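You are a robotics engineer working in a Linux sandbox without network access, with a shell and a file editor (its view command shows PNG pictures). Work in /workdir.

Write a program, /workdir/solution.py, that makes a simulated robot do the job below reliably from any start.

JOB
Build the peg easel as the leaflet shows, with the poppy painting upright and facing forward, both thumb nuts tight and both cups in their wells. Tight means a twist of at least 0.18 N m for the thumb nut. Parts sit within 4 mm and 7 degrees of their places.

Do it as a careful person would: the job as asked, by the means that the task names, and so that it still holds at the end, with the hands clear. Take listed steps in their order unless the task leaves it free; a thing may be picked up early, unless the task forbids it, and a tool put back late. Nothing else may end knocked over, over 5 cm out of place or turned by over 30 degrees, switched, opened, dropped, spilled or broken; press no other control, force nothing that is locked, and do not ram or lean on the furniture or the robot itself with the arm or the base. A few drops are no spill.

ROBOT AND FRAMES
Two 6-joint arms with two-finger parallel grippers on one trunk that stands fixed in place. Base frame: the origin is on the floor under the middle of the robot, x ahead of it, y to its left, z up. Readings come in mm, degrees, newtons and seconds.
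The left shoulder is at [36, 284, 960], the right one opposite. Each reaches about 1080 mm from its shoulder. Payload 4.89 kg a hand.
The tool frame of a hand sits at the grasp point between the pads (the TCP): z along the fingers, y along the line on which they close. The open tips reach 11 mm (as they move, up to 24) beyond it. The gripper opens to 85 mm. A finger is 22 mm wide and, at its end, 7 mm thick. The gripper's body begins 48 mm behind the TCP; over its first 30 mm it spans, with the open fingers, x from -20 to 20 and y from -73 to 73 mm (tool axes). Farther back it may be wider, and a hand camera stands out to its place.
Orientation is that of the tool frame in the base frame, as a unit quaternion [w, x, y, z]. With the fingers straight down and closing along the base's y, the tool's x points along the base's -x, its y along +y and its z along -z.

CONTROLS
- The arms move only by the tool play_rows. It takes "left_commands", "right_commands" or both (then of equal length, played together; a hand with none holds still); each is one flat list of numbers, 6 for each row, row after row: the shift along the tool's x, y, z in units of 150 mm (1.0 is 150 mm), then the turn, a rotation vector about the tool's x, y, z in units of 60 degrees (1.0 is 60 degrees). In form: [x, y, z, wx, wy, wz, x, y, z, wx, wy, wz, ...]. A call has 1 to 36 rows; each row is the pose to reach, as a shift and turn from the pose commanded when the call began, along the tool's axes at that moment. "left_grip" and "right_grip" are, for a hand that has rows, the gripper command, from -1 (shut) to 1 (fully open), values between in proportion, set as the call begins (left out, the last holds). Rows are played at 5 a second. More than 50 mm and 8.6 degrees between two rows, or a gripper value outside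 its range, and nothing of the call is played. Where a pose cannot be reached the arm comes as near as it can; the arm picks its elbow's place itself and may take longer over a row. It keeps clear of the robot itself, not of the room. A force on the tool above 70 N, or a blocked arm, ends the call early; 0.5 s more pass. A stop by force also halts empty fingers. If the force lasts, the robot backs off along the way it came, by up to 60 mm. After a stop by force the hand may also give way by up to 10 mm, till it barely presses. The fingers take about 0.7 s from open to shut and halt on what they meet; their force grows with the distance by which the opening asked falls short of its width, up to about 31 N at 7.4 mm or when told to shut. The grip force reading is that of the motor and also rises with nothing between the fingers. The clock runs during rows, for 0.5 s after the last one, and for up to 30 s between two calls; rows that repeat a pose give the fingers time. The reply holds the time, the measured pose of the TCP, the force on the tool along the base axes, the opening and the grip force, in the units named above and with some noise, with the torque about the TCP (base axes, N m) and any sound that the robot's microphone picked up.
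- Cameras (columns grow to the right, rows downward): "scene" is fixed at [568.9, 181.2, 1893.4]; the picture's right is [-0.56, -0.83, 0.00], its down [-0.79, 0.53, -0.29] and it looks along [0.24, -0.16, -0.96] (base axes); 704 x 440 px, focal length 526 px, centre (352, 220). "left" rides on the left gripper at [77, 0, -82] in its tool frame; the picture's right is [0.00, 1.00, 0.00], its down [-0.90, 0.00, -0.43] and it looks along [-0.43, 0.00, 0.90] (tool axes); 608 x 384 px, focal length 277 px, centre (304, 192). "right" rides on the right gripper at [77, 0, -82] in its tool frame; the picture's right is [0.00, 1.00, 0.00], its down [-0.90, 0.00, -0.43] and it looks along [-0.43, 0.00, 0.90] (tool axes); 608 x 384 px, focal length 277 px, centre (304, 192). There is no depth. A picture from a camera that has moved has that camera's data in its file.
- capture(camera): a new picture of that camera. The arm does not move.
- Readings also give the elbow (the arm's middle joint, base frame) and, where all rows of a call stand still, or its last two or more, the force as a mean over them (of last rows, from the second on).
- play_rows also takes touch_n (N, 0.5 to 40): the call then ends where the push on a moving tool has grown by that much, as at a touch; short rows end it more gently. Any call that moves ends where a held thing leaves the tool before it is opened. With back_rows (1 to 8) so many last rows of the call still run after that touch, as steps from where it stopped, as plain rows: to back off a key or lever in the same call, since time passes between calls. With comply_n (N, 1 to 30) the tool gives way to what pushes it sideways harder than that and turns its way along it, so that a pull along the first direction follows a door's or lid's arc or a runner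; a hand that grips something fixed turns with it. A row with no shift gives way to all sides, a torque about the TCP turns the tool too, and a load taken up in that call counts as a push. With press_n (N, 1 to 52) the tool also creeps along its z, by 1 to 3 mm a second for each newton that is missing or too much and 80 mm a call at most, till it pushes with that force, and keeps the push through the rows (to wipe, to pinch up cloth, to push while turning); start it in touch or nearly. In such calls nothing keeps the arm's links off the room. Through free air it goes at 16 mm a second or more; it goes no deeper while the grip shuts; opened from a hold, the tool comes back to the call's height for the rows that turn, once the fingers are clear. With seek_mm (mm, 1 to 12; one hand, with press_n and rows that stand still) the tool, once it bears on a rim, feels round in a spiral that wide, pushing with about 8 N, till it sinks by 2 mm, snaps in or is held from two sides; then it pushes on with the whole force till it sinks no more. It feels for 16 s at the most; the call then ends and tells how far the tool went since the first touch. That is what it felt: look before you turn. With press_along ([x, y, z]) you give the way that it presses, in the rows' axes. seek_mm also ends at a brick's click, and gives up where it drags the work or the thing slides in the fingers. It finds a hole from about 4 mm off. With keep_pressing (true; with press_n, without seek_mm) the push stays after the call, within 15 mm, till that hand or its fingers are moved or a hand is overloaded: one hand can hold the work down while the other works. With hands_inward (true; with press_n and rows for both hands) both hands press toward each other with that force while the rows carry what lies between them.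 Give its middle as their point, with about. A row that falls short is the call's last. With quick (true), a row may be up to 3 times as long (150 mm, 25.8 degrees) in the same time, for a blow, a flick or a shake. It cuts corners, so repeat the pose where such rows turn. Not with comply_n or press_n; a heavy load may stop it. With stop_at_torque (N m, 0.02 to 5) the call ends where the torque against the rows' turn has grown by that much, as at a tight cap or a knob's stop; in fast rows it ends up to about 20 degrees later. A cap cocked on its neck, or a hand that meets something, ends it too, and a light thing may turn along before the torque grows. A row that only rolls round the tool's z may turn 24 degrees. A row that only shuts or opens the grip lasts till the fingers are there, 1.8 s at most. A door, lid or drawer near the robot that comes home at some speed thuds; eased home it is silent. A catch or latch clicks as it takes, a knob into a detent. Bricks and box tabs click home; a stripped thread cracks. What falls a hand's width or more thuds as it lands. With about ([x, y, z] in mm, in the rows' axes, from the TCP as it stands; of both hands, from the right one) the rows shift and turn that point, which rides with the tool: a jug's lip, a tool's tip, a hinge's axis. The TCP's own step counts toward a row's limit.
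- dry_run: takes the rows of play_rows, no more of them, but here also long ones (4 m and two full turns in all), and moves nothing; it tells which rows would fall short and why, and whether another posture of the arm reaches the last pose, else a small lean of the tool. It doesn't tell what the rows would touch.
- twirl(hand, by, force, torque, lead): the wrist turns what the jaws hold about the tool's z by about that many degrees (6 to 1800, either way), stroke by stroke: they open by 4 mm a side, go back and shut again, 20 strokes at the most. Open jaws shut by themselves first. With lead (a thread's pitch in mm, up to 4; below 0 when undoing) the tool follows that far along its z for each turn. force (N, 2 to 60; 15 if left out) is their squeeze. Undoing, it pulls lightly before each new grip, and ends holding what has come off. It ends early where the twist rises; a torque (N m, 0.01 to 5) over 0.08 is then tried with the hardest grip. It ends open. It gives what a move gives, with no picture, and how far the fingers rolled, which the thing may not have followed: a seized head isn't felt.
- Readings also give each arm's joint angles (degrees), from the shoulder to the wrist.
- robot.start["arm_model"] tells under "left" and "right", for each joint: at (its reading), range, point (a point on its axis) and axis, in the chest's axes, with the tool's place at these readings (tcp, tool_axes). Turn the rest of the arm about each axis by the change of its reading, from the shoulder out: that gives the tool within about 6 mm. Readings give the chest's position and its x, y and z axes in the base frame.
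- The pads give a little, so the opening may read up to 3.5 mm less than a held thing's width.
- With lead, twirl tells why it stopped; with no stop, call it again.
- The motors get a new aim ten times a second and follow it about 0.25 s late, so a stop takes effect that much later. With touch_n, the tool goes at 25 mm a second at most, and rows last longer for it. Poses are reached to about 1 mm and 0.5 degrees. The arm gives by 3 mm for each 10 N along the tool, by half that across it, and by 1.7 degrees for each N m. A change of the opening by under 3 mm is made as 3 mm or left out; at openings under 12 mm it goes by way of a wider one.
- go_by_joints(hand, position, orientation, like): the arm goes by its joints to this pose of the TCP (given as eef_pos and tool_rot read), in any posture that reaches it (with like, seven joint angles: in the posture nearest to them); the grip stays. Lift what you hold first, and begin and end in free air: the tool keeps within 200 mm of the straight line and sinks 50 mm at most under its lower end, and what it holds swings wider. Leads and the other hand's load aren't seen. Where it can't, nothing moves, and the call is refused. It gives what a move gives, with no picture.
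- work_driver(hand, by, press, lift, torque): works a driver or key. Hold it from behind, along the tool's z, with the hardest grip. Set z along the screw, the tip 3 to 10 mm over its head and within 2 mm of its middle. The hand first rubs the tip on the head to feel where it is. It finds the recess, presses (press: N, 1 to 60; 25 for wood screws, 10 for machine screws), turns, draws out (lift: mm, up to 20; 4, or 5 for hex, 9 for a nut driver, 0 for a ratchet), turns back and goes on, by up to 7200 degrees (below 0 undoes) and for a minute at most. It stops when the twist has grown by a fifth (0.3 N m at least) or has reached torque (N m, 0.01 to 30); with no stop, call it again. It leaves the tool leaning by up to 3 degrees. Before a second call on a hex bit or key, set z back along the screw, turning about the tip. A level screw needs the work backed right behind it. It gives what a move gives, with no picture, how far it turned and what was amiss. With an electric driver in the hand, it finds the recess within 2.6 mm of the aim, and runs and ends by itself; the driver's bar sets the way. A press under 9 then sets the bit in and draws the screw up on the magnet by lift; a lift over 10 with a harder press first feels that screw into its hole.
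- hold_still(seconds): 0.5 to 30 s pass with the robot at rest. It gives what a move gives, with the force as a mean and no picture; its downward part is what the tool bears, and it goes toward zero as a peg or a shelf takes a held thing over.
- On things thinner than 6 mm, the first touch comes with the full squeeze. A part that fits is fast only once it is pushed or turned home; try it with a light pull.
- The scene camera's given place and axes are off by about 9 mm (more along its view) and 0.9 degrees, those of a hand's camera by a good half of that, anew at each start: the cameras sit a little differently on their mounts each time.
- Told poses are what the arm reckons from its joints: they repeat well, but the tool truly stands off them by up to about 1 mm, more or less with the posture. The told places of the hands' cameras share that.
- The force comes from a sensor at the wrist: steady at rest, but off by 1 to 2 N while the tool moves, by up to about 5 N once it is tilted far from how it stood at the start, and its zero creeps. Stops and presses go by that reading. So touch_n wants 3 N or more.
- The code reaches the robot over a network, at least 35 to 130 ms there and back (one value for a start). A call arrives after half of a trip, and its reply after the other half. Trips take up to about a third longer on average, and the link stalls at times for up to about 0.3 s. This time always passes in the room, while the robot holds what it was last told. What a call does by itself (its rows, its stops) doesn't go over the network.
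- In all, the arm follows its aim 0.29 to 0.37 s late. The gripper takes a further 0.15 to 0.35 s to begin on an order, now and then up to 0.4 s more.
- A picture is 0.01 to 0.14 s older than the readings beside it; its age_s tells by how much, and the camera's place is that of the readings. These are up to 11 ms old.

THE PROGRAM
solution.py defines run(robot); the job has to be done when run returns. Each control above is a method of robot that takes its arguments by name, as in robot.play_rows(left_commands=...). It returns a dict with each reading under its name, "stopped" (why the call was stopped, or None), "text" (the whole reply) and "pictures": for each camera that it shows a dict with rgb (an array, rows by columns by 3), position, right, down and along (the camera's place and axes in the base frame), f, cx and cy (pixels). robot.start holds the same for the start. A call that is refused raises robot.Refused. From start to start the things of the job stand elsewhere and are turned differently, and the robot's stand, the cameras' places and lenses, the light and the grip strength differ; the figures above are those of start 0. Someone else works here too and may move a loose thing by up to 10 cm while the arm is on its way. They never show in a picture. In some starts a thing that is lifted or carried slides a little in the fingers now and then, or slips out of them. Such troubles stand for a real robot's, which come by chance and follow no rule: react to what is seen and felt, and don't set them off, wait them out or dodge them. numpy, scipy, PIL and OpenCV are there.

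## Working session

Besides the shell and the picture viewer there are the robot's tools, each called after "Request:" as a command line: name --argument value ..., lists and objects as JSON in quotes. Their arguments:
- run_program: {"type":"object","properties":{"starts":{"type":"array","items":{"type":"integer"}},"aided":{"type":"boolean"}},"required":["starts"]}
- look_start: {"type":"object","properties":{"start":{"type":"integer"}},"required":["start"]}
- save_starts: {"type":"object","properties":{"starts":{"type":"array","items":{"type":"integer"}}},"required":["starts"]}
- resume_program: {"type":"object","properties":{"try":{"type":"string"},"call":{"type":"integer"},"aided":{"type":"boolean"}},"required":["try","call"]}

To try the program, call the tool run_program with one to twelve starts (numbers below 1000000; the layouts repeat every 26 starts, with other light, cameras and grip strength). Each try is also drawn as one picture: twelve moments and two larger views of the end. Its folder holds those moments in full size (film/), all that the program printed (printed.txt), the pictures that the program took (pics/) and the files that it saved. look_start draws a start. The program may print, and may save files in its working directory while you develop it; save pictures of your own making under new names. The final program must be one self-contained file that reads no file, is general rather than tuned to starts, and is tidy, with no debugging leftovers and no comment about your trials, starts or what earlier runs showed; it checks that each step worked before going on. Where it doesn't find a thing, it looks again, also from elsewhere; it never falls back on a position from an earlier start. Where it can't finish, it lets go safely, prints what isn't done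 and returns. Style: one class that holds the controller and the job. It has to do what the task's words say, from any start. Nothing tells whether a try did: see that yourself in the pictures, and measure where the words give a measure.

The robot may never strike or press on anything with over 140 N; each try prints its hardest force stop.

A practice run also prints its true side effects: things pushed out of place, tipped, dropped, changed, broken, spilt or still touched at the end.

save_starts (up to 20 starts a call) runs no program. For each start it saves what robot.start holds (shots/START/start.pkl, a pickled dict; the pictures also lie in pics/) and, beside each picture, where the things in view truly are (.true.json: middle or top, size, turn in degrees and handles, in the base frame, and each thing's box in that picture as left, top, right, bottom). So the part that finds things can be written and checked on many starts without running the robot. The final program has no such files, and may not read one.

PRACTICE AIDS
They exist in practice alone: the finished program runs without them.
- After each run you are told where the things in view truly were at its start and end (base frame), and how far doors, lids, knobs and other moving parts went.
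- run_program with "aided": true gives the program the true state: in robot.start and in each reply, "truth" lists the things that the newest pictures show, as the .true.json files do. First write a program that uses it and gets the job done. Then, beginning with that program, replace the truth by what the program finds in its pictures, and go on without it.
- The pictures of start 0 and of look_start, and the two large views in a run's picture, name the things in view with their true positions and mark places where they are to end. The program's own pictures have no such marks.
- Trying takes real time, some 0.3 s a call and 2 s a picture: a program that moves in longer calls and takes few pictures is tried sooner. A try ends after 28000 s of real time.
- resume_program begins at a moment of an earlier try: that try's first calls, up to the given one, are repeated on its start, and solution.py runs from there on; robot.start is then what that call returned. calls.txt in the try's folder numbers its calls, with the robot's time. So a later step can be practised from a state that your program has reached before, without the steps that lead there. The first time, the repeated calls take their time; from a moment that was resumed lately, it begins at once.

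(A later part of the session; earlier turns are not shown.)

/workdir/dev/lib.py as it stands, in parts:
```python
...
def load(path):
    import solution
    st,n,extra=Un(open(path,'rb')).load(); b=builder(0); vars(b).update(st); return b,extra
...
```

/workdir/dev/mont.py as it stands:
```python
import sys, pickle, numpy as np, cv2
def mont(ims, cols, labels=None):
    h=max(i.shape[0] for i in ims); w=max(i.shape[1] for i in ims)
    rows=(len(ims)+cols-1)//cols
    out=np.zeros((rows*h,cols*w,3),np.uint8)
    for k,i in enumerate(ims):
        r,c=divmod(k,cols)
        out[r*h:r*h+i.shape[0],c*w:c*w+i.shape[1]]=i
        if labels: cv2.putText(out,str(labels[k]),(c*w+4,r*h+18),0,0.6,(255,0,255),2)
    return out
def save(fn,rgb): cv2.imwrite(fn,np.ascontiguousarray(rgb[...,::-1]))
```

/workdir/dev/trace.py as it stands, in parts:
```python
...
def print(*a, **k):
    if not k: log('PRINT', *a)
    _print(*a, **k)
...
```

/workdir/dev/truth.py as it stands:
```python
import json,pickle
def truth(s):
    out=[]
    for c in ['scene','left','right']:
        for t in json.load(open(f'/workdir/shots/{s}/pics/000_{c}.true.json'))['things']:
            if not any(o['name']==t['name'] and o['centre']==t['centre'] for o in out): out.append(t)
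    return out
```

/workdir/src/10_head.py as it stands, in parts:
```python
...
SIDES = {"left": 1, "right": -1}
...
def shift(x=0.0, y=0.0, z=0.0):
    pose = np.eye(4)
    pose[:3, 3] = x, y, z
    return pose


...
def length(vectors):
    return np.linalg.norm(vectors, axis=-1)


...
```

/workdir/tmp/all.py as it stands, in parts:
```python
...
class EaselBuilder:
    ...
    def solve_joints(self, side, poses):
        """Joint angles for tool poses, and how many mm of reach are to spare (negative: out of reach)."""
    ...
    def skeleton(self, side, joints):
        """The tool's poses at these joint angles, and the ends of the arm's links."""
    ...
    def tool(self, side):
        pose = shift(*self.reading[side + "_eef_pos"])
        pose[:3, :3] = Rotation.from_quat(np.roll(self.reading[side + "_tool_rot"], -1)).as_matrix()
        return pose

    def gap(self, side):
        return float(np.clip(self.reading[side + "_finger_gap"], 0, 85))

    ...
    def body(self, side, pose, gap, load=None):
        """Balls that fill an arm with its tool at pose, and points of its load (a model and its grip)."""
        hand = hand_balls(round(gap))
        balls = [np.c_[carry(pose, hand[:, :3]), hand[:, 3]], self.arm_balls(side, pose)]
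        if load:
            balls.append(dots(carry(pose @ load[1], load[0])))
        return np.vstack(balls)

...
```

```bash
cd /workdir; cat src/80_job.py dev/trace.py dev/lib.py dev/fake.py dev/sub.py dev/fakeall.sh
```

```text
    # ------------------------------------------------------------ the job

    def task(self, model, seat, entry, tight=None, play=0.4, mouths=((0, 0, 0),), hosts=(), way=-MAST[:3, 2],
             slants=STEEP):
        """A part's seat on the base and how it gets there.

        The part goes along way; entry and tight tell how far before the seat it first meets the easel and where its
        mouths (points of the part) have to be right within play. hosts are the sides of the uprights that take it.
        """
        return Record(model=model, seat=seat, entry=entry, tight=tight or entry, play=play, hosts=hosts, way=way,
                      mouths=np.array(mouths, float), slants=slants, depths=(2, 16) if slants is LEVEL else (2,),
                      yaw=-90 if model is UPRIGHT or model is PEG else 90, twin=EYE, part=None, fast=False, done=False)

    def leaflet(self):
        """The tasks in the order of the leaflet."""
        feet, both = MAST @ shift(z=-SOCKET_DEPTH), (-1, 1)

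        def pair(y, z):
            return [(-60, y, z), (60, y, z)]

        return ([self.task(UPRIGHT, feet @ shift(-60 * sign), SOCKET_DEPTH) for sign in both]
                + [self.task(PEG, feet @ shift(-60 * sign, -8, 56) @ turn("x", 90), 26, mouths=[(0, 0, -26)],
                             hosts=[-sign], way=MAST[:3, 1]) for sign in both]
                + [self.task(LEDGE, feet @ shift(0, -11, 63.5), 206.5, 176.5, 0.5, pair(11, 0), both, slants=LEVEL),
                   self.task(PAINTING, feet @ shift(0, -17, 83.5), 15, 10, 0.7, pair(0, 0)),
                   self.task(HOLDER, feet @ shift(0, -11, 204.5), 65.5, 26.5, 0.6, pair(11, 9), both, slants=LEVEL),
                   self.task(RAIL, feet @ shift(z=240), 30, 30, 0.6, pair(0, 0), both, slants=LEVEL)]
                + [self.task(NUT, feet @ shift(60 * sign, 0, 256), 14, hosts=[sign], slants=LEVEL) for sign in both]
                + [self.task(CUP, shift(45 * sign, -78.5, 20), 10, way=-UP) for sign in both])

    def stand(self, task):
        """Where the base is worked on: between the boards, near the table's edge and away from the next long part."""
        middle = np.mean([board.pose[1, 3] for board in self.all_of(BOARD)])
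        aside = 25 * np.sign(middle - self.middle(self.all_of(UPRIGHT if task.yaw < 0 else LEDGE)[0])[1])
        points, places = carry(inverse(self.base.pose), self.cloud(self.base)), []
        for x, y in product(range(0, 60, 10), range(-40, 41, 4)):
            pose = shift(self.table.near + 118 + x, middle + y, self.table.height) @ turn("z", task.yaw)
            room = self.room_among(dots(carry(pose, points)), self.family(self.base), 10)
            places.append((2 * x + abs(y - aside) - 20 * room, len(places), pose))
        return min(places)[2]

    def let_go(self, task, keep):
        """Frees the hands, unless keep lets one hold on to its part."""
        for side in SIDES:
            thing, self.aim[side] = self.held[side], self.tool(side)
            if not thing:
                continue
            if thing is self.base:
                flat = frame(np.r_[thing.pose[:2, 3], self.table.height], UP, thing.pose[:3, 1] * [1, 1, 0])
                if self.still_holds(side):
                    self.set_down(side, flat)
                else:
                    self.draw_back(side, thing.width + 12)
                thing.pose = flat
            elif self.still_holds(side):
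                self.withdraw(side, task)
                if not keep:
                    self.put_away(side)
            else:
                height, misses = self.offsets(task, thing.pose)
                if height < task.entry + 30 and length(misses).max() < 8:
                    self.release(side, task, 0.0)
                else:
                    self.lose(thing)
                self.draw_back(side, thing.width + 12)

    def recover(self, task, keep):
        """After a setback: frees the hands and looks where things are."""
        self.let_go(task, keep)
        self.inspect(self.base, self.free_hand(self.base))
        while self.lost:
            self.find_again(self.lost[-1])
            self.lost.pop()

    def review(self):
        """Looks the easel over, and takes up again the tasks whose parts are no longer in place."""
        tasks = [task for task in self.tasks if task.done]
        if not tasks:
            return
        points = self.cloud(self.base)[::6]
        pictures = [picture for side in SIDES for picture in self.look_at(side, points, 340, 1, (35, 50))]
        self.fit_easel(pictures)
        for task in tasks:
            thing = task.part
            shown = max([self.in_sight(p, carry(self.where(thing), thing.model.cloud), thing).mean() for p in pictures] + [0])
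            if shown > 0.5 and self.likeness(pictures, thing) < 0.6 * thing.model.enough:
                task.done = bool(self.examine(task)) and self.is_home(task)

    def do(self, task):
        """Sets the base right for a task and mounts its part, unless an earlier task turns out to need doing again."""
        if self.site is None or apart(self.base.pose, self.site)[0] > 35 or task.yaw != self.yaw:
            self.set_base(task)
        if self.next_task() is task:
            self.install(task)
            task.done = True

    def set_base(self, task):
        self.let_go(task, keep=False)
        self.move_base(self.stand(task))
        self.site, self.yaw = self.base.pose, task.yaw
        self.review()

    def next_task(self):
        """The first task that is open, unless other kinds of parts have been built over its place."""
        tasks = self.tasks[[task.done for task in self.tasks].index(False):] if self.undone() else []
        return tasks[0] if tasks and all(t.model is tasks[0].model for t in tasks if t.done) else None

    def undone(self):
        return [task.model.name for task in self.tasks if not task.done]

    def persist(self, step, task):
        """Does a step, and does it again after each setback."""
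        for attempt in range(8):
            try:
                if attempt:
                    self.recover(task, keep=attempt % 2)
                return step(task)
            except Setback as setback:
                print(f"Setback: {setback}.")
        raise Setback("too many setbacks")

    def build(self):
        self.take_stock()
        for _ in range(2 * len(self.tasks)):
            task = self.next_task()
            if task is None:
                break
            self.persist(self.do, task)
            if not self.undone():
                self.persist(lambda _: self.review(), task)

    def run(self):
        for step in (self.build, lambda: self.let_go(self.next_task(), keep=False), *(lambda s=s: self.park(s) for s in SIDES)):
            try:
                step()
            except Setback as setback:
                print(f"Cannot go on: {setback}.")
        print("Not done: " + ", ".join(self.undone()) if self.undone() else "The easel is built.")


def run(robot):
    EaselBuilder(robot).run()


# ======== development tracer
import pickle, time, os, traceback
np.set_printoptions(precision=2, suppress=True, linewidth=200)
COUNT = [0, 0]
KEEP = []; T0 = time.time()
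def log(*a):
    with open('log.txt', 'a') as f: print(f"[{COUNT[0]}]", *a, file=f)
_print = print
def print(*a, **k):
    if not k: log('PRINT', *a)
    _print(*a, **k)
_call = EaselBuilder.call
def call(self, control, **k):
    COUNT[0] += 1
    r = _call(self, control, **k)
    if control == 'capture': COUNT[1] += 1
    extra = {a: (np.round(v, 2).tolist() if not isinstance(v, (str, bool)) else v) for a, v in k.items() if 'commands' not in a and a != 'camera'}
    side = 'left' if 'left_commands' in k or k.get('hand') == 'left' else 'right'
    sound = [l for l in r['text'].split('\n') if 'sound' in l.lower() or 'heard' in l.lower()]
    if control != 'capture' and control != 'hold_still' and (r.get('stopped') or sound or any('grip' not in a for a in extra) or extra.get(side + '_grip') == -1):
        log('   ', side[0], control if control != 'play_rows' else '', extra, 'pos', np.array(self.reading[side + '_eef_pos']), 'F', np.array(self.reading[side + '_force']), 'T', np.array(self.reading[side + '_torque']),
            'gap', self.reading[side + '_finger_gap'], (r.get('stopped') or '').replace('the force on the tool changed by as much as was asked','TOUCH').split('; the commanded')[0][:250], *sound, {a: v for a, v in r.items() if not a.startswith(('left_', 'right_', 'chest', 'pictures', 'truth', 'text', 'stopped', 'left j', 'right j')) and a != 't'} or '')
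    return r
EaselBuilder.call = call
def wrap(name, before=None, after=None):
    f = getattr(EaselBuilder, name)
    def g(self, *a, **k):
        if before: before(self, *a, **k)
        try: r = f(self, *a, **k)
        except Setback as e:
            if not getattr(e, 'told', 0): e.told = 1; log('SETBACK in', name, ':', e)
            raise
        if after: after(self, r, *a, **k)
        return r
    setattr(EaselBuilder, name, g)
def overlay(b, p, things, scale=2):
    o = cv2.resize(p.rgb, None, fx=scale, fy=scale, interpolation=cv2.INTER_CUBIC)
    for t in things:
        m = b.match(p, t, 2.5)
        if m:
            for u, n, f, w in zip(m.pixels, m.normals, m.offsets, m.weights):
                cv2.circle(o, tuple(np.int32((u - n * f + .5) * scale)), 1, (0, 0, 255) if abs(f) < 1 and w > .3 else (255, 0, 255), -1)
    return o
def snap(b, pics, things, tag):
    if pics: cv2.imwrite(f'o{COUNT[0]:04d}_{tag}.jpg', np.hstack([overlay(b, p, things) for p in pics[:3]])[..., ::-1], [1, 85])
def slim(pics): return [Record(**{**vars(p), 'layers': {}}) for p in pics]
def state(b): return {k: v for k, v in vars(b).items() if k != 'robot'}
ALL_MODELS = [BASE, UPRIGHT, LEDGE, HOLDER, RAIL, PAINTING, PEG, NUT, CUP, BLOCK, BOARD, RACK]
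class Pk(pickle.Pickler):
    def persistent_id(self, o): return next((m.name for m in ALL_MODELS if m is o), None)
class Un(pickle.Unpickler):
    def persistent_load(self, n): return next(m for m in ALL_MODELS if m.name == n)
def checkpoint(b, tag, extra=None):
    with open(f'c{COUNT[0]:04d}_{tag}.pkl', 'wb') as f: Pk(f).dump((state(b), COUNT[0], extra))
def restore(b, path):
    st, COUNT[0], extra = Un(open(path, 'rb')).load(); vars(b).update(st); return extra
def yaw_of(T): return np.degrees(np.arctan2(T[1, 0], T[0, 0]))
def told(b, t): return f"{t.model.name} {b.middle(t)} yaw {yaw_of(b.where(t)):.1f} tilt {angle(b.where(t)[:3, 2], UP):.1f}"
wrap('take_stock', after=lambda b, r: (log('stock', b.table, [untwist(b.mount[s]) for s in SIDES]), checkpoint(b, 'stock')))
wrap('inspect', after=lambda b, r, t, s: (log('inspect', s, told(b, t), 'like', round(b.likeness(r, t), 2), len(r)), snap(b, r, [t], 'inspect_' + t.model.name)))
wrap('find_again', before=lambda b, t: log('FIND AGAIN', told(b, t)), after=lambda b, r, t: log('  found', told(b, t)))
wrap('grasp', before=lambda b, t, p, pics: log('grasp', p.side, t.model.name, 'cost', round(p.cost, 1), 'open', p.opening, 'tip', carry(p.grasp.pose, [0, 0, tip(p.grasp.width)]), 'z', p.grasp.pose[:3, 2], 'x', p.grasp.pose[:3, 0], 'DETOUR' * hasattr(p, 'place')))
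_cap = EaselBuilder.capture
def capture(self, side):
    p = _cap(self, side); KEEP.append(p); del KEEP[:-4]; return p
EaselBuilder.capture = capture
G0 = {}
wrap('measure_grip', before=lambda b, s: G0.update(g=b.held[s].grip), after=lambda b, r, s: (log('  grip', 'like', round(r, 2), 'change', untwist(shift(z=-12) @ b.held[s].grip @ inverse(G0['g']) @ shift(z=12))), snap(b, KEEP[-1:], [b.held[s]], 'grip')))
def fe0(b, pics, part=None):
    G0.update(g=part and (part.grip if part.seat is None else part.seat), b=b.base.pose)
    if KEEP_FITS and (part or not any(b.held.values())): checkpoint(b, 'fit', (slim(pics), part))
def fe1(b, r, pics, part=None):
    if part is None and any(b.held.values()): return
    ups = [t for t in b.all_of(UPRIGHT) if t.seat is not None]; h = [part] if part else []
    ch = '' if not part else untwist(shift(z=-12) @ part.grip @ inverse(G0['g']) @ shift(z=12)) if part.seat is None else untwist(inverse(part.meant) @ part.seat)
    log('  fit base', untwist(inverse(G0['b']) @ b.base.pose), 'part', ch, 'like', np.array([[b.likeness([p], t) for p in pics] for t in [b.base] + h]).ravel(),
        'tops', *[(inverse(MAST)[:3, :3] @ (carry(t.seat, [0, 0, 240]) - carry(t.meant, [0, 0, 240]))).round(1) for t in ups])
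    snap(b, pics, b.family(b.base) + h, 'fit')
KEEP_FITS = False
wrap('fit_easel', fe0, fe1)
for n in ('travel', 'fetch', 'bring', 'move_base', 'align'): wrap(n)
def tr(b, *names):
    for t in b.reading.get('truth', []):
        if any(n in t['name'] for n in names) and 'board' not in t['name'] and 'leaflet' not in t['name']: log('    TRUE', t['name'], t['centre'], t['yaw'], t['tilt'], 'on mast', carry(inverse(b.base.pose @ MAST @ shift(z=-SOCKET_DEPTH)), t['centre']).round(1))

wrap('fit_grip', before=lambda b, s, P: G0.update(g2=b.held[s].grip), after=lambda b, r, s, P: len(P) > 1 and log('  grip2', 'like', round(r, 2), 'change', untwist(shift(z=-12) @ b.held[s].grip @ inverse(G0['g2']) @ shift(z=12))))
def pl1(b, r, side, poses, gap=None, **k):
    if not r and not k and apart(b.tool(side), b.aim[side])[0] > 3: log('  SHORT', side, b.aim[side][:3, 3], apart(b.tool(side), b.aim[side]), *[l for l in b.reading['text'].split('\n') if 'row ' in l])
wrap('play', after=pl1)

def al1(b, r, side, task):
    log('  aligned', untwist(inverse(b.base.pose @ b.seat_of(task, task.twin, task.tight + 4)) @ b.held[side].pose))
wrap('align', after=al1)
wrap('advance', after=lambda b, r, side, task, *a, **k: log('  left', round(b.height_left(side, task), 1)))
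wrap('enter', after=lambda b, r, side, task, feel: log('  entered', r, round(b.height_left(side, task), 1)))
def ex1(b, r, task):
    if r:
        h, m = b.offsets(task, b.where(task.part))
        log('EXAMINED', task.model.name, 'like', round(b.likeness(r, task.part), 2), 'height', round(h, 1), 'miss', length(m).round(1), 'lean', round(angle(task.part.seat[:3, 2], task.part.meant[:3, 2]), 1), 'HOME' if b.is_home(task) else 'not home'); snap(b, r, b.family(b.base), 'examine')
    else: log('EXAMINED', task.model.name, 'GONE'); snap(b, KEEP[-3:], b.family(b.base), 'examine')
    tr(b, task.model.name)
wrap('examine', after=ex1)
wrap('install', before=lambda b, task: (log('=== install', task.model.name, 't', b.reading['t'], 'real', round(time.time() - T0)), checkpoint(b, 'install')))
wrap('move_base', before=lambda b, goal: (log('=== move base'), checkpoint(b, 'move')))
wrap('recover', before=lambda b, task, keep: checkpoint(b, 'recover'))
for n in ('observe', 'put_away', 'lay_down', 'take_hold_again', 'tighten', 'check_hold'): wrap(n)

wrap('survey', before=lambda b, jitter: log('survey; known', [t.model.name for t in b.things]))
wrap('review', before=lambda b: log('review'), after=lambda b, r: (log('reviewed', [t.done for t in b.tasks]), snap(b, KEEP[-2:], b.family(b.base), 'review')))
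wrap('run', after=lambda b, r: log('END t', b.reading['t'], 'real', round(time.time() - T0), 'pics', COUNT[1]))
import pickle,sys,types,time,glob; sys.path.insert(0,'/workdir'); sys.path.insert(0,'/workdir/dev')
open('/workdir/tmp/all.py','w').write(''.join(open(f).read() for f in sorted(glob.glob('/workdir/src/*.py'))))
exec(compile(''.join(open(f).read() for f in sorted(glob.glob('/workdir/src/*.py'))),'/workdir/tmp/all.py','exec'),globals())
from mont import mont,save
from truth import truth
np.set_printoptions(precision=2,suppress=True,linewidth=170)
def builder(s): return EaselBuilder(types.SimpleNamespace(start=pickle.load(open(f'/workdir/shots/{s%26}/start.pkl','rb'))))
def draw(b,p,things,scale=2):
    o=cv2.resize(p.rgb,None,fx=scale,fy=scale,interpolation=cv2.INTER_CUBIC)
    for t in things:
        m=b.match(p,t,2.5)
        if m:
            for u,n,f,w in zip(m.pixels,m.normals,m.offsets,m.weights):
                cv2.circle(o,tuple(np.int32((u-n*f+.5)*scale)),1,(0,0,255) if abs(f)<1 and w>.3 else (255,0,0),-1)
    return o
def yaw_of(T): return np.degrees(np.arctan2(T[1,0],T[0,0]))
NAMES={'base':'easel base','upright':'easel upright','ledge':'canvas ledge','holder':'top canvas holder','rail':'head rail','painting':'poppy field painting','peg':'easel peg','nut':'thumb nut','cup':'dipper cup'}
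MODELS={m.name:m for m in (BASE,UPRIGHT,LEDGE,HOLDER,RAIL,PAINTING,PEG,NUT,CUP,BLOCK,BOARD,RACK)}
def err(s,t):
    c=carry(t.pose,t.model.middle); T=[q for q in truth(s%26) if q['name']==NAMES.get(t.model.name) or (t.model is BOARD and 'board' in q['name'])]
    if not T: return f'{c}'
    q=min(T,key=lambda q:length(c-q['centre']))
    return f"{c-q['centre']} yaw {yaw_of(t.pose):.1f}/{q['yaw']} tilt {angle(t.pose[:3,2],UP):.0f}/{q['tilt']}"
def crop(b,p,t,size=200,dots=True,centre=None,radius=None):
    pose=b.pose_in(p,t); c=carry(pose,t.model.middle) if centre is None else centre
    u,d=project(p,b.lens(p),c); r=(radius or t.model.radius*1.35)*p.f/max(d,1); k=size/(2*r)
    if d<30 or not(0<u[0]<608 and 0<u[1]<384): return None
    M=np.array([[k,0,size/2-k*u[0]],[0,k,size/2-k*u[1]]]); o=cv2.warpAffine(p.rgb,M,(size,size),flags=cv2.INTER_CUBIC)
    m=b.match(p,t,2.5) if dots else None
    if m:
        for q,n,f,w in zip(m.pixels,m.normals,m.offsets,m.weights):
            cv2.circle(o,tuple(np.int32(np.round(M@np.r_[q-n*f,1]))),1,(0,0,255) if abs(f)<1 and w>.3 else (255,0,255),-1)
    return o
def world(s):
    b=builder(s); b.mount,T=pickle.load(open(f'/workdir/tmp/w{s}.pkl','rb')); b.things=[b.new_thing(MODELS[n],p) for n,p in T]; b.base=b.things[0]; return b
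class Un(pickle.Unpickler):
    def persistent_load(self, n): return MODELS[n]
def load(path):
    import solution
    st,n,extra=Un(open(path,'rb')).load(); b=builder(0); vars(b).update(st); return b,extra
def why(b,side,poses,gap,without=()):
    j,sp=b.solve_joints(side,poses); best=(99,)
    if sp.min()<3: return f'reach {sp.round()} {j[np.argmin(sp)].round()}'
    for k,pose in enumerate(poses):
        balls=b.body(side,pose,gap); balls[:,3]+=4*(balls[:,3]>12)
        h=(balls[:,2]-740-balls[:,3])*6; i=np.argmin(h)
        if h[i]<best[0]: best=(round(h[i],1),'table',k,carry(inverse(pose),balls[i,:3]).round(),balls[i,3])
        for t in b.things:
            if any(t is w for w in without): continue
            for place,half,r in t.model.solids:
                d=(distances(balls[:,:3],b.where(t)@place,half,r)-balls[:,3])*(6 if t.model is BOARD else 1); i=np.argmin(d)
                if d[i]<best[0]: best=(round(d[i],1),t.model.name,k,carry(inverse(pose),balls[i,:3]).round(),balls[i,3])
    return best
import json
def pics_of(b,run,upto,first=1):
    out=[]
    for f in sorted(glob.glob(f'/workdir/runs/{run}/pics/*.png')):
        n,side=f.split('/')[-1][:-4].split('_')
        if side=='scene' or not first<=int(n)<=upto: continue
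        s=json.load(open(f[:-4]+'.json')); told=frame(s['position'],s['along'],s['down']); o=OTHER[side]
        out.append(Record(side=side,rgb=cv2.imread(f)[...,::-1].copy(),f=s['f'],gap=85,layers={},centre=np.array([s['cx'],s['cy']])-.5,told=told,error=EYE,tools={side:told@inverse(LENS),o:b.rest_pose(o)},other=b.body(o,b.rest_pose(o),85),n=int(n)))
    return out
# kinematic stand-in: no vision, no physics; checks row limits, reach and clearance of everything that is played
exec(open('/workdir/dev/lib.py').read())
def layout(s):
    T=truth(s%26); g=lambda n:[t for t in T if n in t['name'] and 'board' not in t['name']]
    at=lambda m,t,R: shift(*t['centre'])@turn('z',t['yaw'])@R@shift(*-m.middle)
    out=[(BASE,shift(*g('base')[0]['centre'][:2],740)@turn('z',g('base')[0]['yaw']))]
    u=max(g('easel upright'),key=lambda t:t['centre'][1]); L=shift(*u['centre'][:2],740)@turn('z',u['yaw']+90)@shift(-3,40)
    p=g('poppy')[0]; R=shift(*p['centre'][:2],740)@turn('z',p['yaw']+180)@shift(0,95)
    out+=[(BOARD,L),(BOARD,R),(BLOCK,L@shift(80,90,6)),(PAINTING,at(PAINTING,p,EYE)),(RACK,at(PAINTING,p,EYE))]
    out+=[(UPRIGHT,at(UPRIGHT,t,turn('x',-90))) for t in g('easel upright')]
    def edge_tilt(t):
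        c=np.array(t['centre']); best=None
        for B in (L,R):
            q=carry(inverse(B),c)
            for k,h in ((0,150),(1,130)):
                d=abs(abs(q[k])-h)+max(abs(q[1-k])-280+h,0)
                if best is None or d<best[0]: best=(d,B[:3,k]*np.sign(q[k]))
        return spin(np.cross(UP,best[1])*t['tilt'])
    for m,n in ((LEDGE,'ledge'),(HOLDER,'holder'),(RAIL,'rail'),(CUP,'cup')):
        out+=[(m,shift(*t['centre'])@edge_tilt(t)@turn('z',t['yaw'])@shift(*-m.middle)) for t in g(n)]
    out+=[(PEG,at(PEG,t,turn('x',t['tilt']))) for t in g('peg')]+[(NUT,at(NUT,t,turn('x',t['tilt']))) for t in g('nut')]
    x=(L[0,3]+R[0,3])/2
    return out,min((610,660,710),key=lambda n:abs(n+200-x)),x+170
class Pk(pickle.Pickler):
    def persistent_id(self,o): return next((m.name for m in MODELS.values() if m is o),None)
def resume(s,k):
    b=Fake(s); vars(b).update(Un(open(f'/workdir/tmp/f{s}_{k}.pkl','rb')).load()); b.t0=time.time(); return b,b.tasks[k]
class Fake(EaselBuilder):
    verbose=True; views=None
    def __init__(self,s):
        super().__init__(types.SimpleNamespace(start=pickle.load(open(f'/workdir/shots/{s%26}/start.pkl','rb'))))
        self.s=s; self.n=self.pics=self.rows=0; self.notes=[]; self.w=0; self.true_aim=dict(self.aim); self.t0=time.time(); self.target=None; self.off=0; self.hi=0
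    def note(self,*a):
        self.notes.append(' '.join(map(str,a)))
        if self.verbose: print(f'  [{self.n} {time.time()-self.t0:.0f}s]',*a,flush=True)
    def take_stock(self):
        T,self.table.near,self.table.far=layout(self.s); self.things=[self.new_thing(m,p) for m,p in T]; self.base=self.things[0]
    def call(self,control,**a):
        self.n+=1; reply={'stopped':None}
        if control=='twirl':
            for t in self.all_of(NUT):
                if t.seat is not None: t.seat=t.meant
            self.put(a['hand'],self.aim[a['hand']]@shift(z=0)); return {'stopped':'twist','fingers rolled':10}
        for side in SIDES:
            if side+'_commands' in a:
                rows=np.reshape(a[side+'_commands'],(-1,6))*[150,150,150,60,60,60]; poses=[self.true_aim[side]]+[self.true_aim[side]@twist(r) for r in rows]; self.rows+=len(rows)
                st=np.array([apart(p,q) for p,q in zip(poses,poses[1:])]).max(0)
                if st[0]>50 or st[1]>8.6: self.note('!ROW',st)
                j,sp=self.solve_joints(side,poses[1:])
                if sp.min()<-3: self.note('!REACH',side,sp.min().round(),j[np.argmin(sp)].round(),poses[-1][:3,3])
                if side+'_grip' in a: self.reading[side+'_finger_gap']=(a[side+'_grip']+1)*42.5 or self.w
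                h=self.held[side]; other=self.other_arm(side); skip=[self.target]+(self.family(h) if h else [])
                for p in poses[1:]:
                    B=self.body(side,p,self.gap(side)); r=self.room(B,skip); o=self.between(self.body(side,p,self.gap(side),self.load(side)),other)
                    if r<-1 or o<0: self.note('!HIT',side,round(r,1),round(o,1),why(self,side,[p,p],self.gap(side),skip),sys._getframe(3).f_code.co_name); break
                    if h:
                        c=carry(p@h.grip,h.model.middle); self.off+=c[0]<self.table.near+10; self.hi+=1
                self.put(side,poses[-1])
        for side,thing in self.held.items():
            if thing: thing.pose=self.tool(side)@thing.grip
        return reply
    def put(self,side,p):
        self.true_aim[side]=p; self.reading[side+'_eef_pos']=p[:3,3]; self.reading[side+'_tool_rot']=np.roll(Rotation.from_matrix(p[:3,:3]).as_quat(),1)
    def capture(self,side):
        self.n+=1; self.pics+=1; o=OTHER[side]
        return Record(side=side,rgb=np.zeros((384,608,3),np.uint8),f=277,gap=self.gap(side),layers={},centre=np.array([304,192.]),told=self.aim[side]@LENS,error=EYE,tools=dict(self.aim),other=self.body(o,self.aim[o],self.gap(o)))
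    def fit(self,*a,**k): pass
    def likeness(self,*a): return .9
    def agreement(self,*a,**k): return .9,100
    def fit_seat(self,*a): return .9
    def fit_grip(self,*a): return .9
    def grasp(self,t,plan,pics):
        self.w=plan.grasp.width; self.target=t
        self.note('grasp',plan.side,t.model.name,round(plan.cost,1),'open',plan.opening,'z',plan.grasp.pose[:3,2],'DETOUR'*hasattr(plan,'place'),len(pics)); super().grasp(t,plan,pics)
    def advance(self,side,task,height,force,step=3):
        super().advance(side,task,max(height,self.stop_short(task,self.held[side].grip,self.held[side].width)),force,step)
    def watch(self,side,task,earlier=()):
        r=super().watch(side,task,earlier)
        if not r: self.note('?no watch',task.model.name)
        return r
    def observe(self,side,earlier=(),afresh=True):
        P=super().observe(side,earlier,afresh); task=self.now
        m=np.vstack([carry(self.held[side].pose,ring(15,8)[0]+q-d*UP) for q in task.mouths for d in task.depths])
        if self.views is not None and afresh: self.views.append([render(self,p) for p in P[:2]])
        self.seen.append([f"{self.in_sight(p,m).mean():.1f}@{length(p.told[:3,3]-m.mean(0)):.0f}" for p in P if p.side!=side]); return P
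    def install(self,task):
        self.now=task; self.seen=[]; self.snap(); n,p,r=self.n,self.pics,self.rows; self.off=self.hi=0; super().install(task)
        self.note('done',task.model.name,'calls',self.n-n,'pics',self.pics-p,'rows',self.rows-r,'held',self.hi,'off',self.off,self.seen[:3])
    def snap(self):
        k=sum(t.done for t in self.tasks)
        with open(f'/workdir/tmp/f{self.s}_{k}.pkl','wb') as f: Pk(f).dump({k:v for k,v in vars(self).items() if k not in('robot','views')})
    def route(self,side,goal,*a,**k):
        t=time.time(); r=super().route(side,goal,*a,**k)
        if time.time()-t>2.5: self.note('?slow route',side,r is not None,f'{time.time()-t:.0f}s',self.aim[side][:3,3].round(),goal[:3,3].round(),goal[:3,2],sys._getframe(1).f_code.co_name,[round(self.free_room(side,p,self.other_arm(side))) for p in (self.aim[side],goal)])
        return r
    def recover(self,*a,**k): self.note('!RECOVER'); super().recover(*a,**k)
    def move_base(self,*a): super().move_base(*a); self.note('base at',self.base.pose[:2,3],round(yaw_of(self.base.pose)),'near',self.table.near)
def render(b,p,scale=1):
    o=np.full((384,608,3),255,np.uint8); o[b.layer(p,'fingers')>0]=90
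    u,d=project(p,p.told,p.other[:,:3])
    for (x,y),z,r in zip(u,d,p.other[:,3]):
        if z>r+5 and abs(x)<3000 and abs(y)<3000: cv2.circle(o,(int(x),int(y)),int(r*p.f/z),(170,170,220),1)
    for t in b.things:
        pose=b.pose_in(p,t); P=carry(pose,outline(t.model,carry(inverse(pose),p.told[:3,3]),p.f)[0]); P=P[b.in_sight(p,P,t)]
        for x,y in project(p,p.told,P)[0]: cv2.circle(o,(int(x),int(y)),1,(255,0,0) if any(t is h for h in b.held.values()) else (0,0,0),-1)
    return o
if __name__=='__main__':
    S=[int(a) for a in sys.argv[1:]]
    for s in S:
        b=Fake(s); b.verbose=len(S)==1; print('start',s); b.run()
        print('  calls',b.n,'pics',b.pics,'rows',b.rows,f'{time.time()-b.t0:.0f}s',*['\n     '+n for n in b.notes if n[0] in '!?' or 'DETOUR' in n][:12],flush=True)
def sub(p,a,b,n=1):
    p='/workdir/src/'+p; s=open(p).read(); assert a in s,(p,a); open(p,'w').write(s.replace(a,b) if n==0 else s.replace(a,b,n))
def swap(p,start,end,new):
    p='/workdir/src/'+p; s=open(p).read(); a=s.index(start); b=s.index(end,a+1) if end else len(s); open(p,'w').write(s[:a]+new+s[b:])
#!/bin/bash
cd /workdir; export OMP_NUM_THREADS=1 OPENBLAS_NUM_THREADS=1
printf '%s\n' "$@" | xargs -P 2 -I{} sh -c 'python3 dev/fake.py {} > tmp/fake_{}.txt 2>&1'
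for s in "$@"; do awk '/^  calls/{f=1} f||/^(start|Setback|Cannot|Not done|Traceback|[A-Za-z]*Error)/' tmp/fake_$s.txt | cut -c1-190; done
```

```bash
cd /workdir; sed -n 325,341p src/10_head.py; ls runs/017_start3 | head -80; grep -n -E "SETBACK|SHORT|===" runs/017_start3/log.txt | cut -c1-420; sed -n 585,612p runs/017_start3/calls.txt | cut -c1-300
```

```text
HOLDER = shape(
    "holder", [box((-80, -27, 9), (80, 27, 23)), box((-80, -27, 0), (80, -19.5, 9)), box((-80, 20, 0), (80, 27, 9))],
    holes=[square_hole(shift(x, 11, z) @ turn("x", a), 20.7, 16.6) for x in (-60, 60) for z, a in ((23, 0), (9, 180))],
    rests=[turn("x", a) for a in (0, 180, 90, -90)], lays=ON_END)
RAIL = shape(
    "rail", [box((-80, -12, 0), (80, 12, 16))],
    holes=[round_hole(shift(x, 0, z) @ turn("x", a), 8.6) for x in (-60, 60) for z, a in ((16, 0), (0, 180))],
    rests=[EYE, turn("x", 90)], lays=ON_END, twins=[EYE, turn("z", 180)])
PAINTING = shape("painting", [box((-90, -8, 0), (90, 8, 130))], colour="canvas", enough=0.35)
PEG = shape("peg", rods=[rod(0, 17.4, 7.7), rod(-23.5, 0, 2.7), rod(-26, -23.5, 1.7)],
            rests=[turn("y", 90), EYE, turn("y", 180)], twins=ALL_ROUND, colour="red", enough=0.5)
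NUT = shape("nut", rods=[rod(4, 14, 12.7), rod(0, 4, 8)],
            holes=[round_hole(shift(z=14), 6), round_hole(turn("x", 180), 6)],
            rests=[EYE, turn("y", 40), turn("y", 90), turn("y", 180)], lays=[turn("y", 90)], twins=ALL_ROUND,
            colour="brass", enough=0.48)
CUP = shape("cup", rods=[rod(0, 30, 16.6)], holes=[round_hole(shift(z=30), 33.6)],
            rests=[EYE, turn("y", 20), turn("y", 90)], lays=[turn("y", 90)], twins=ALL_ROUND, colour="metal",
c0028_move.pkl
c0028_stock.pkl
c0052_install.pkl
c0098_install.pkl
c0142_install.pkl
c0228_install.pkl
c0293_recover.pkl
c0298_install.pkl
c0310_recover.pkl
c0317_install.pkl
c0330_recover.pkl
c0335_install.pkl
c0349_recover.pkl
c0355_install.pkl
c0368_recover.pkl
c0374_install.pkl
c0387_recover.pkl
c0392_install.pkl
c0406_recover.pkl
c0413_install.pkl
c0448_move.pkl
c0485_install.pkl
c0532_install.pkl
c0579_install.pkl
c0595_recover.pkl
c0603_install.pkl
c0605_recover.pkl
c0606_recover.pkl
c0607_recover.pkl
c0608_recover.pkl
c0609_recover.pkl
c0610_recover.pkl
calls.txt
film
film.png
log.txt
o0032_inspect_base.jpg
o0052_inspect_base.jpg
o0052_review.jpg
o0056_inspect_upright.jpg
o0066_grip.jpg
o0074_grip.jpg
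o0077_fit.jpg
o0083_fit.jpg
o0087_fit.jpg
o0090_fit.jpg
o0098_examine.jpg
o0098_fit.jpg
o0104_inspect_upright.jpg
o0113_grip.jpg
o0116_grip.jpg
o0121_fit.jpg
o0128_fit.jpg
o0131_fit.jpg
o0134_fit.jpg
o0142_examine.jpg
o0142_fit.jpg
o0148_inspect_peg.jpg
o0157_grip.jpg
o0162_grip.jpg
o0165_fit.jpg
o0171_fit.jpg
o0174_fit.jpg
o0177_fit.jpg
o0189_examine.jpg
o0189_fit.jpg
o0200_fit.jpg
o0204_fit.jpg
o0211_fit.jpg
o0214_fit.jpg
o0217_fit.jpg
o0228_examine.jpg
o0228_fit.jpg
o0240_inspect_peg.jpg
o0250_grip.jpg
o0253_grip.jpg
o0258_fit.jpg
o0266_fit.jpg
o0269_fit.jpg
o0272_fit.jpg
3:[28] === move base
12:[52] === install upright t 108.0 real 101
36:[98] === install upright t 184.4 real 181
62:[142] === install peg t 263.6 real 267
83:[181]   SHORT left [ 500.  470. 1040.] (np.float64(4.966890375275119), np.float64(0.11459152082899488))
89:[191]   SHORT left [ 713.69   75.18 1027.97] (np.float64(3.143509186210175), np.float64(0.24478871373977826))
112:[228] === install peg t 424.5 real 432
138:[290]   SHORT left [679.47   2.59 825.85] (np.float64(17.1602448584241), np.float64(6.311465315741463)) left hand out of reach, approached as far as the arm can: row 2 (row 2: joint 6 at its end (1 is at the shoulder); short by 18.0 mm and 7.0 degrees)
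141:[292]   SHORT left [705.12   4.26 821.95] (np.float64(17.408528649580166), np.float64(6.806677514315308))
142:[293]   SHORT left [705.12   4.26 821.95] (np.float64(17.408528649580166), np.float64(6.806677514315308))
143:[293] SETBACK in grasp : the fingers missed the peg
146:[298] === install peg t 566.3 real 568
152:[310] SETBACK in travel : no clear way for the left hand
155:[317] === install peg t 609.4 real 604
161:[330] SETBACK in travel : no clear way for the left hand
164:[335] === install peg t 653.4 real 638
170:[349] SETBACK in travel : no clear way for the left hand
173:[355] === install peg t 699.0 real 671
179:[368] SETBACK in travel : no clear way for the left hand
182:[374] === install peg t 742.2 real 702
188:[387] SETBACK in travel : no clear way for the left hand
191:[392] === install peg t 786.4 real 736
197:[406] SETBACK in travel : no clear way for the left hand
200:[413] === install peg t 836.6 real 773
218:[448] === move base
228:[485] === install ledge t 983.7 real 928
252:[532] === install painting t 1074.0 real 1034
275:[579] === install holder t 1156.0 real 1117
278:[591]   SHORT right [ 855.21 -306.12  794.85] (np.float64(34.20487244436393), np.float64(3.25795796037302)) right hand out of reach, approached as far as the arm can: row 1 (row 1: the arm would meet the other arm; short by 17.0 mm and 2.0 degrees)
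281:[593]   SHORT right [ 855.19 -306.11  768.85] (np.float64(59.37704255342625), np.float64(3.2318606655704962))
282:[594]   SHORT right [ 855.19 -306.11  768.85] (np.float64(59.37704255342625), np.float64(3.2318606655704962))
283:[595] SETBACK in grasp : the fingers missed the holder
286:[603] === install holder t 1199.9 real 1150
287:[605]   SHORT right [ 849.71 -289.91  886.27] (np.float64(78.42470362947456), np.float64(3.3546337155221657)) right hand out of reach, approached as far as the arm can: row 5 (row 5: the arm would meet the other arm; short by 23.0 mm and 1.0 degrees)
288:[605] SETBACK in travel : the right hand fell short of its goal
290:[606]   SHORT right [ 786.72 -141.14  860.88] (np.float64(158.90817917890473), np.float64(67.0307413592306)) right hand out of reach, approached as far as the arm can: row 1 (row 1: the arm would meet the other arm; short by 9.0 mm and 2.0 degrees)
291:[606] SETBACK in travel : the right hand fell short of its goal
293:[607]   SHORT right [ 786.72 -141.14  860.88] (np.float64(158.91852202795724), np.float64(67.0307413592306)) right hand out of reach, approached as far as the arm can: row 1 (row 1: the arm would meet the other arm; short by 9.0 mm and 2.0 degrees)
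294:[607] SETBACK in travel : the right hand fell short of its goal
296:[608]   SHORT right [ 786.72 -141.14  860.88] (np.float64(158.91852202795724), np.float64(67.0307413592306)) right hand out of reach, approached as far as the arm can: row 1 (row 1: the arm would meet the other arm; short by 9.0 mm and 2.0 degrees)
297:[608] SETBACK in travel : the right hand fell short of its goal
299:[609]   SHORT right [ 786.72 -141.14  860.88] (np.float64(158.91852202795724), np.float64(67.0307413592306)) right hand out of reach, approached as far as the arm can: row 1 (row 1: the arm would meet the other arm; short by 9.0 mm and 2.0 degrees)
300:[609] SETBACK in travel : the right hand fell short of its goal
302:[610]   SHORT right [ 786.72 -141.14  860.88] (np.float64(158.84852801969382), np.float64(67.0307413592306)) right hand out of reach, approached as far as the arm can: row 1 (row 1: the arm would meet the other arm; short by 9.0 mm and 2.0 degrees)
303:[610] SETBACK in travel : the right hand fell short of its goal
305:[611]   SHORT right [ 786.72 -141.14  860.88] (np.float64(158.91852202795724), np.float64(67.0307413592306)) right hand out of reach, approached as far as the arm can: row 1 (row 1: the arm would meet the other arm; short by 9.0 mm and 2.0 degrees)
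306:[611] SETBACK in travel : the right hand fell short of its goal
585 1167.4 s capture
586 1169.4 s play_rows
587 1173.3 s play_rows
588 1177.0 s play_rows
589 1178.0 s play_rows
590 1178.1 s capture
591 1179.0 s play_rows
592 1179.8 s play_rows
593 1181.7 s play_rows
594 1184.2 s play_rows
595 1185.8 s play_rows
596 1190.4 s play_rows
597 1191.4 s play_rows
598 1192.9 s play_rows
599 1192.9 s capture
600 1195.6 s play_rows
601 1198.2 s play_rows
602 1199.9 s play_rows
603 1199.9 s capture
604 1203.4 s play_rows
605 1205.0 s play_rows
606 1206.2 s play_rows
607 1207.3 s play_rows
608 1208.5 s play_rows
609 1209.6 s play_rows
610 1210.8 s play_rows
611 1211.9 s play_rows
612 1215.3 s play_rows
```

```bash
cd /workdir; export OMP_NUM_THREADS=1 OPENBLAS_NUM_THREADS=1; cat > tmp/a.py <<'E'
exec(open('/workdir/dev/lib.py').read())
for c in ('0595','0605','0606'):
    b,_=load(f'runs/017_start3/c{c}_recover.pkl')
    print(c)
    for s in SIDES:
        print(s,b.tool(s)[:3,3],b.tool(s)[:3,2],b.reading[s+'_joint angles'],b.solve_joints(s,b.tool(s))[0],b.reading[s+'_elbow'])
        print(b.skeleton(s,b.solve_joints(s,b.tool(s))[0])[1])
    L=b.body('left',b.tool('left'),85); R=b.body('right',b.tool('right'),b.gap('right'))
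    d=length(L[:,None,:3]-R[:,:3])-L[:,None,3]-R[:,3]; i,j=np.unravel_index(np.argmin(d),d.shape); print(d.min(),len(L),i,j,L[i],R[j])
E
python3 tmp/a.py; ls runs/017_start3/film
```

```text
0595
left [ 575.5  -60.9 1002.2] [ 0.78  0.37 -0.51] [48.4, 33.8, 0.0, 92.1, 150.6, 145.9, -10.6] [ 48.43  33.79  92.02 150.51 145.92 -10.63] [212.0, 239.0, 1312.8]
[[ 216.96  243.21 1313.04]
 [ 427.87    5.38 1083.68]
 [ 327.59  -83.54 1083.68]
 [ 387.88 -151.52 1125.46]]
right [ 854.2 -307.7  878.5] [-0.    0.01 -1.  ] [-1.8, 48.4, 0.0, 59.6, 107.9, 89.4, 1.5] [ -1.75  48.43  59.54 107.86  89.43   1.46] [378.1, -423.1, 1242.0]
[[ 377.89 -429.61 1241.79]
 [ 750.61 -441.   1120.81]
 [ 754.7  -307.08 1120.81]
 [ 854.62 -310.13 1120.61]]
53.699169222253886 95 75 88 [ 370.12 -160.09 1137.13   48.  ] [ 381.98 -295.69 1241.79   70.  ]
0605
left [ 575.4  -61.  1002.3] [ 0.78  0.37 -0.51] [48.4, 33.8, 0.0, 92.1, 150.6, 145.9, -10.6] [ 48.45  33.79  92.01 150.48 145.92 -10.61] [212.0, 238.9, 1312.8]
[[ 216.89  243.21 1313.07]
 [ 427.79    5.29 1083.8 ]
 [ 327.5   -83.62 1083.8 ]
 [ 387.78 -151.62 1125.56]]
right [ 849.2 -252.7  955.3] [ 0.04 -0.13 -0.99] [4.7, 46.2, 0.0, 52.9, 100.7, 97.7, 87.4] [  4.72  46.21  52.78 100.48  97.65  87.3 ] [365.1, -387.9, 1254.1]
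[[ 365.87 -394.67 1253.86]
 [ 751.76 -362.84 1192.58]
 [ 740.74 -229.3  1192.58]
 [ 840.33 -221.09 1195.18]]
36.999263089843794 95 75 88 [ 370.02 -160.19 1137.23   48.  ] [ 354.85 -261.14 1253.86   70.  ]
0606
left [ 575.4  -60.9 1002.3] [ 0.78  0.37 -0.51] [48.4, 33.8, 0.0, 92.1, 150.6, 145.9, -10.6] [ 48.44  33.78  92.02 150.49 145.92 -10.62] [212.0, 238.9, 1312.8]
[[ 216.88  243.26 1313.1 ]
 [ 427.78    5.39 1083.79]
 [ 327.5   -83.53 1083.79]
 [ 387.78 -151.52 1125.56]]
right [ 849.2 -252.3  955.7] [ 0.04 -0.13 -0.99] [4.7, 46.1, 0.0, 52.9, 100.7, 97.7, 87.4] [  4.75  46.12  52.94 100.7   97.65  87.32] [365.1, -387.9, 1254.1]
[[ 365.35 -394.56 1254.39]
 [ 751.16 -362.53 1192.69]
 [ 740.07 -229.   1192.69]
 [ 839.65 -220.73 1195.56]]
37.44745583484229 95 75 88 [ 370.02 -160.09 1137.23   48.  ] [ 354.26 -261.03 1254.39   70.  ]
00_0s.png
01_39s.png
02_95s.png
03_139s.png
04_203s.png
05_286s.png
06_396s.png
07_553s.png
08_766s.png
09_901s.png
10_1058s.png
11_1223s.png
```

```bash
cd /workdir; export OMP_NUM_THREADS=1 OPENBLAS_NUM_THREADS=1; cat > tmp/a.py <<'E'
exec(open('/workdir/dev/lib.py').read())
def segs(b,s,pose):
    j=b.solve_joints(s,pose)[0]; P,e=b.skeleton(s,j); off=e[2]-e[1]; r=b.links[s].root
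    return {'up':(r+off,e[0]+off),'elb':(e[0]+off,e[0]),'fore':(e[0],e[1]),'w1':(e[1],e[2]),'w2':(e[2],e[3]),'hand':(e[3],P[:3,3]-100*P[:3,2])}
def dist(a,b):
    t=np.linspace(0,1,40)[:,None]; A=a[0]+t*(a[1]-a[0]); B=b[0]+t*(b[1]-b[0]); return length(A[:,None]-B).min()
for c in ('0595','0605','0606'):
    b,_=load(f'runs/017_start3/c{c}_recover.pkl')
    L=segs(b,'left',b.tool('left'))
    for z in ((0,-50) if c=='0595' else (0,)):
        R=segs(b,'right',shift(z=z)@b.tool('right'))
        print(c,z,sorted([(round(dist(L[p],R[q])),p,q) for p in L for q in R])[:5])
print(b.links)
print(b.robot.start['arm_model']['right'])
E
python3 tmp/a.py
```

```text
0595 0 [(169, 'hand', 'up'), (169, 'w2', 'up'), (185, 'hand', 'elb'), (185, 'w2', 'elb'), (224, 'w1', 'up')]
0595 -50 [(161, 'hand', 'up'), (161, 'w2', 'up'), (176, 'hand', 'elb'), (176, 'w2', 'elb'), (220, 'w1', 'up')]
0605 0 [(162, 'hand', 'up'), (162, 'w2', 'up'), (172, 'hand', 'elb'), (172, 'w2', 'elb'), (212, 'w1', 'up')]
0606 0 [(162, 'hand', 'up'), (162, 'w2', 'up'), (172, 'hand', 'elb'), (172, 'w2', 'elb'), (213, 'w1', 'up')]
{'left': namespace(root=array([ 60.1, 420.1, 959.8]), upper=np.float64(425.0550843405502), fore=np.float64(391.9808916308234), offset=np.float64(-134.02489999999997), wrist=np.float64(100.00596937078348), hand=np.float64(242.09099600613246), limits=array([[-170.,  170.],
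       [ -95.,  112.],
       [   2.,  164.],
       [ -66.,  273.],
       [-170.,  170.],
       [-175.,  175.]])), 'right': namespace(root=array([  60.1, -419.9,  959.8]), upper=np.float64(424.97290522995036), fore=np.float64(392.0206369370039), offset=np.float64(133.9849), wrist=np.float64(99.96498772720685), hand=np.float64(242.12000041069447), limits=array([[-170.,  170.],
       [ -95.,  112.],
       [   2.,  164.],
       [ -66.,  273.],
       [-170.,  170.],
       [-175.,  175.]]))}
{'at': [2.17, 7.16, 0.0, 97.92, 105.13, 89.89, 2.21], 'range': [[-170.0, 170.0], [-95.0, 112.0], [0.0, 0.0], [2.0, 164.0], [-66.0, 273.0], [-170.0, 170.0], [-175.0, 175.0]], 'point': [[60.0, -420.0, 0.0], [54.8, -282.1, 0.0], [54.8, -282.1, 0.0], [112.7, -411.0, 421.7], [490.9, -396.7, 319.7], [486.1, -269.8, 319.7], [586.1, -265.8, 219.8]], 'axis': [[0.0, 0.0, 1.0], [-0.0379, 0.9993, 0.0], [0.0, 0.0, 0.0], [-0.0379, 0.9993, 0.0], [0.0379, -0.9993, 0.0], [-0.9993, -0.0379, -0.0008], [0.0008, 0.002, -1.0]], 'slides': [False, False, False, False, False, False, False], 'tcp': [586.2, -265.5, 77.7], 'tool_axes': [[-1.0, 0.0006, -0.0008], [0.0006, 1.0, 0.002], [0.0008, 0.002, -1.0]]}
```

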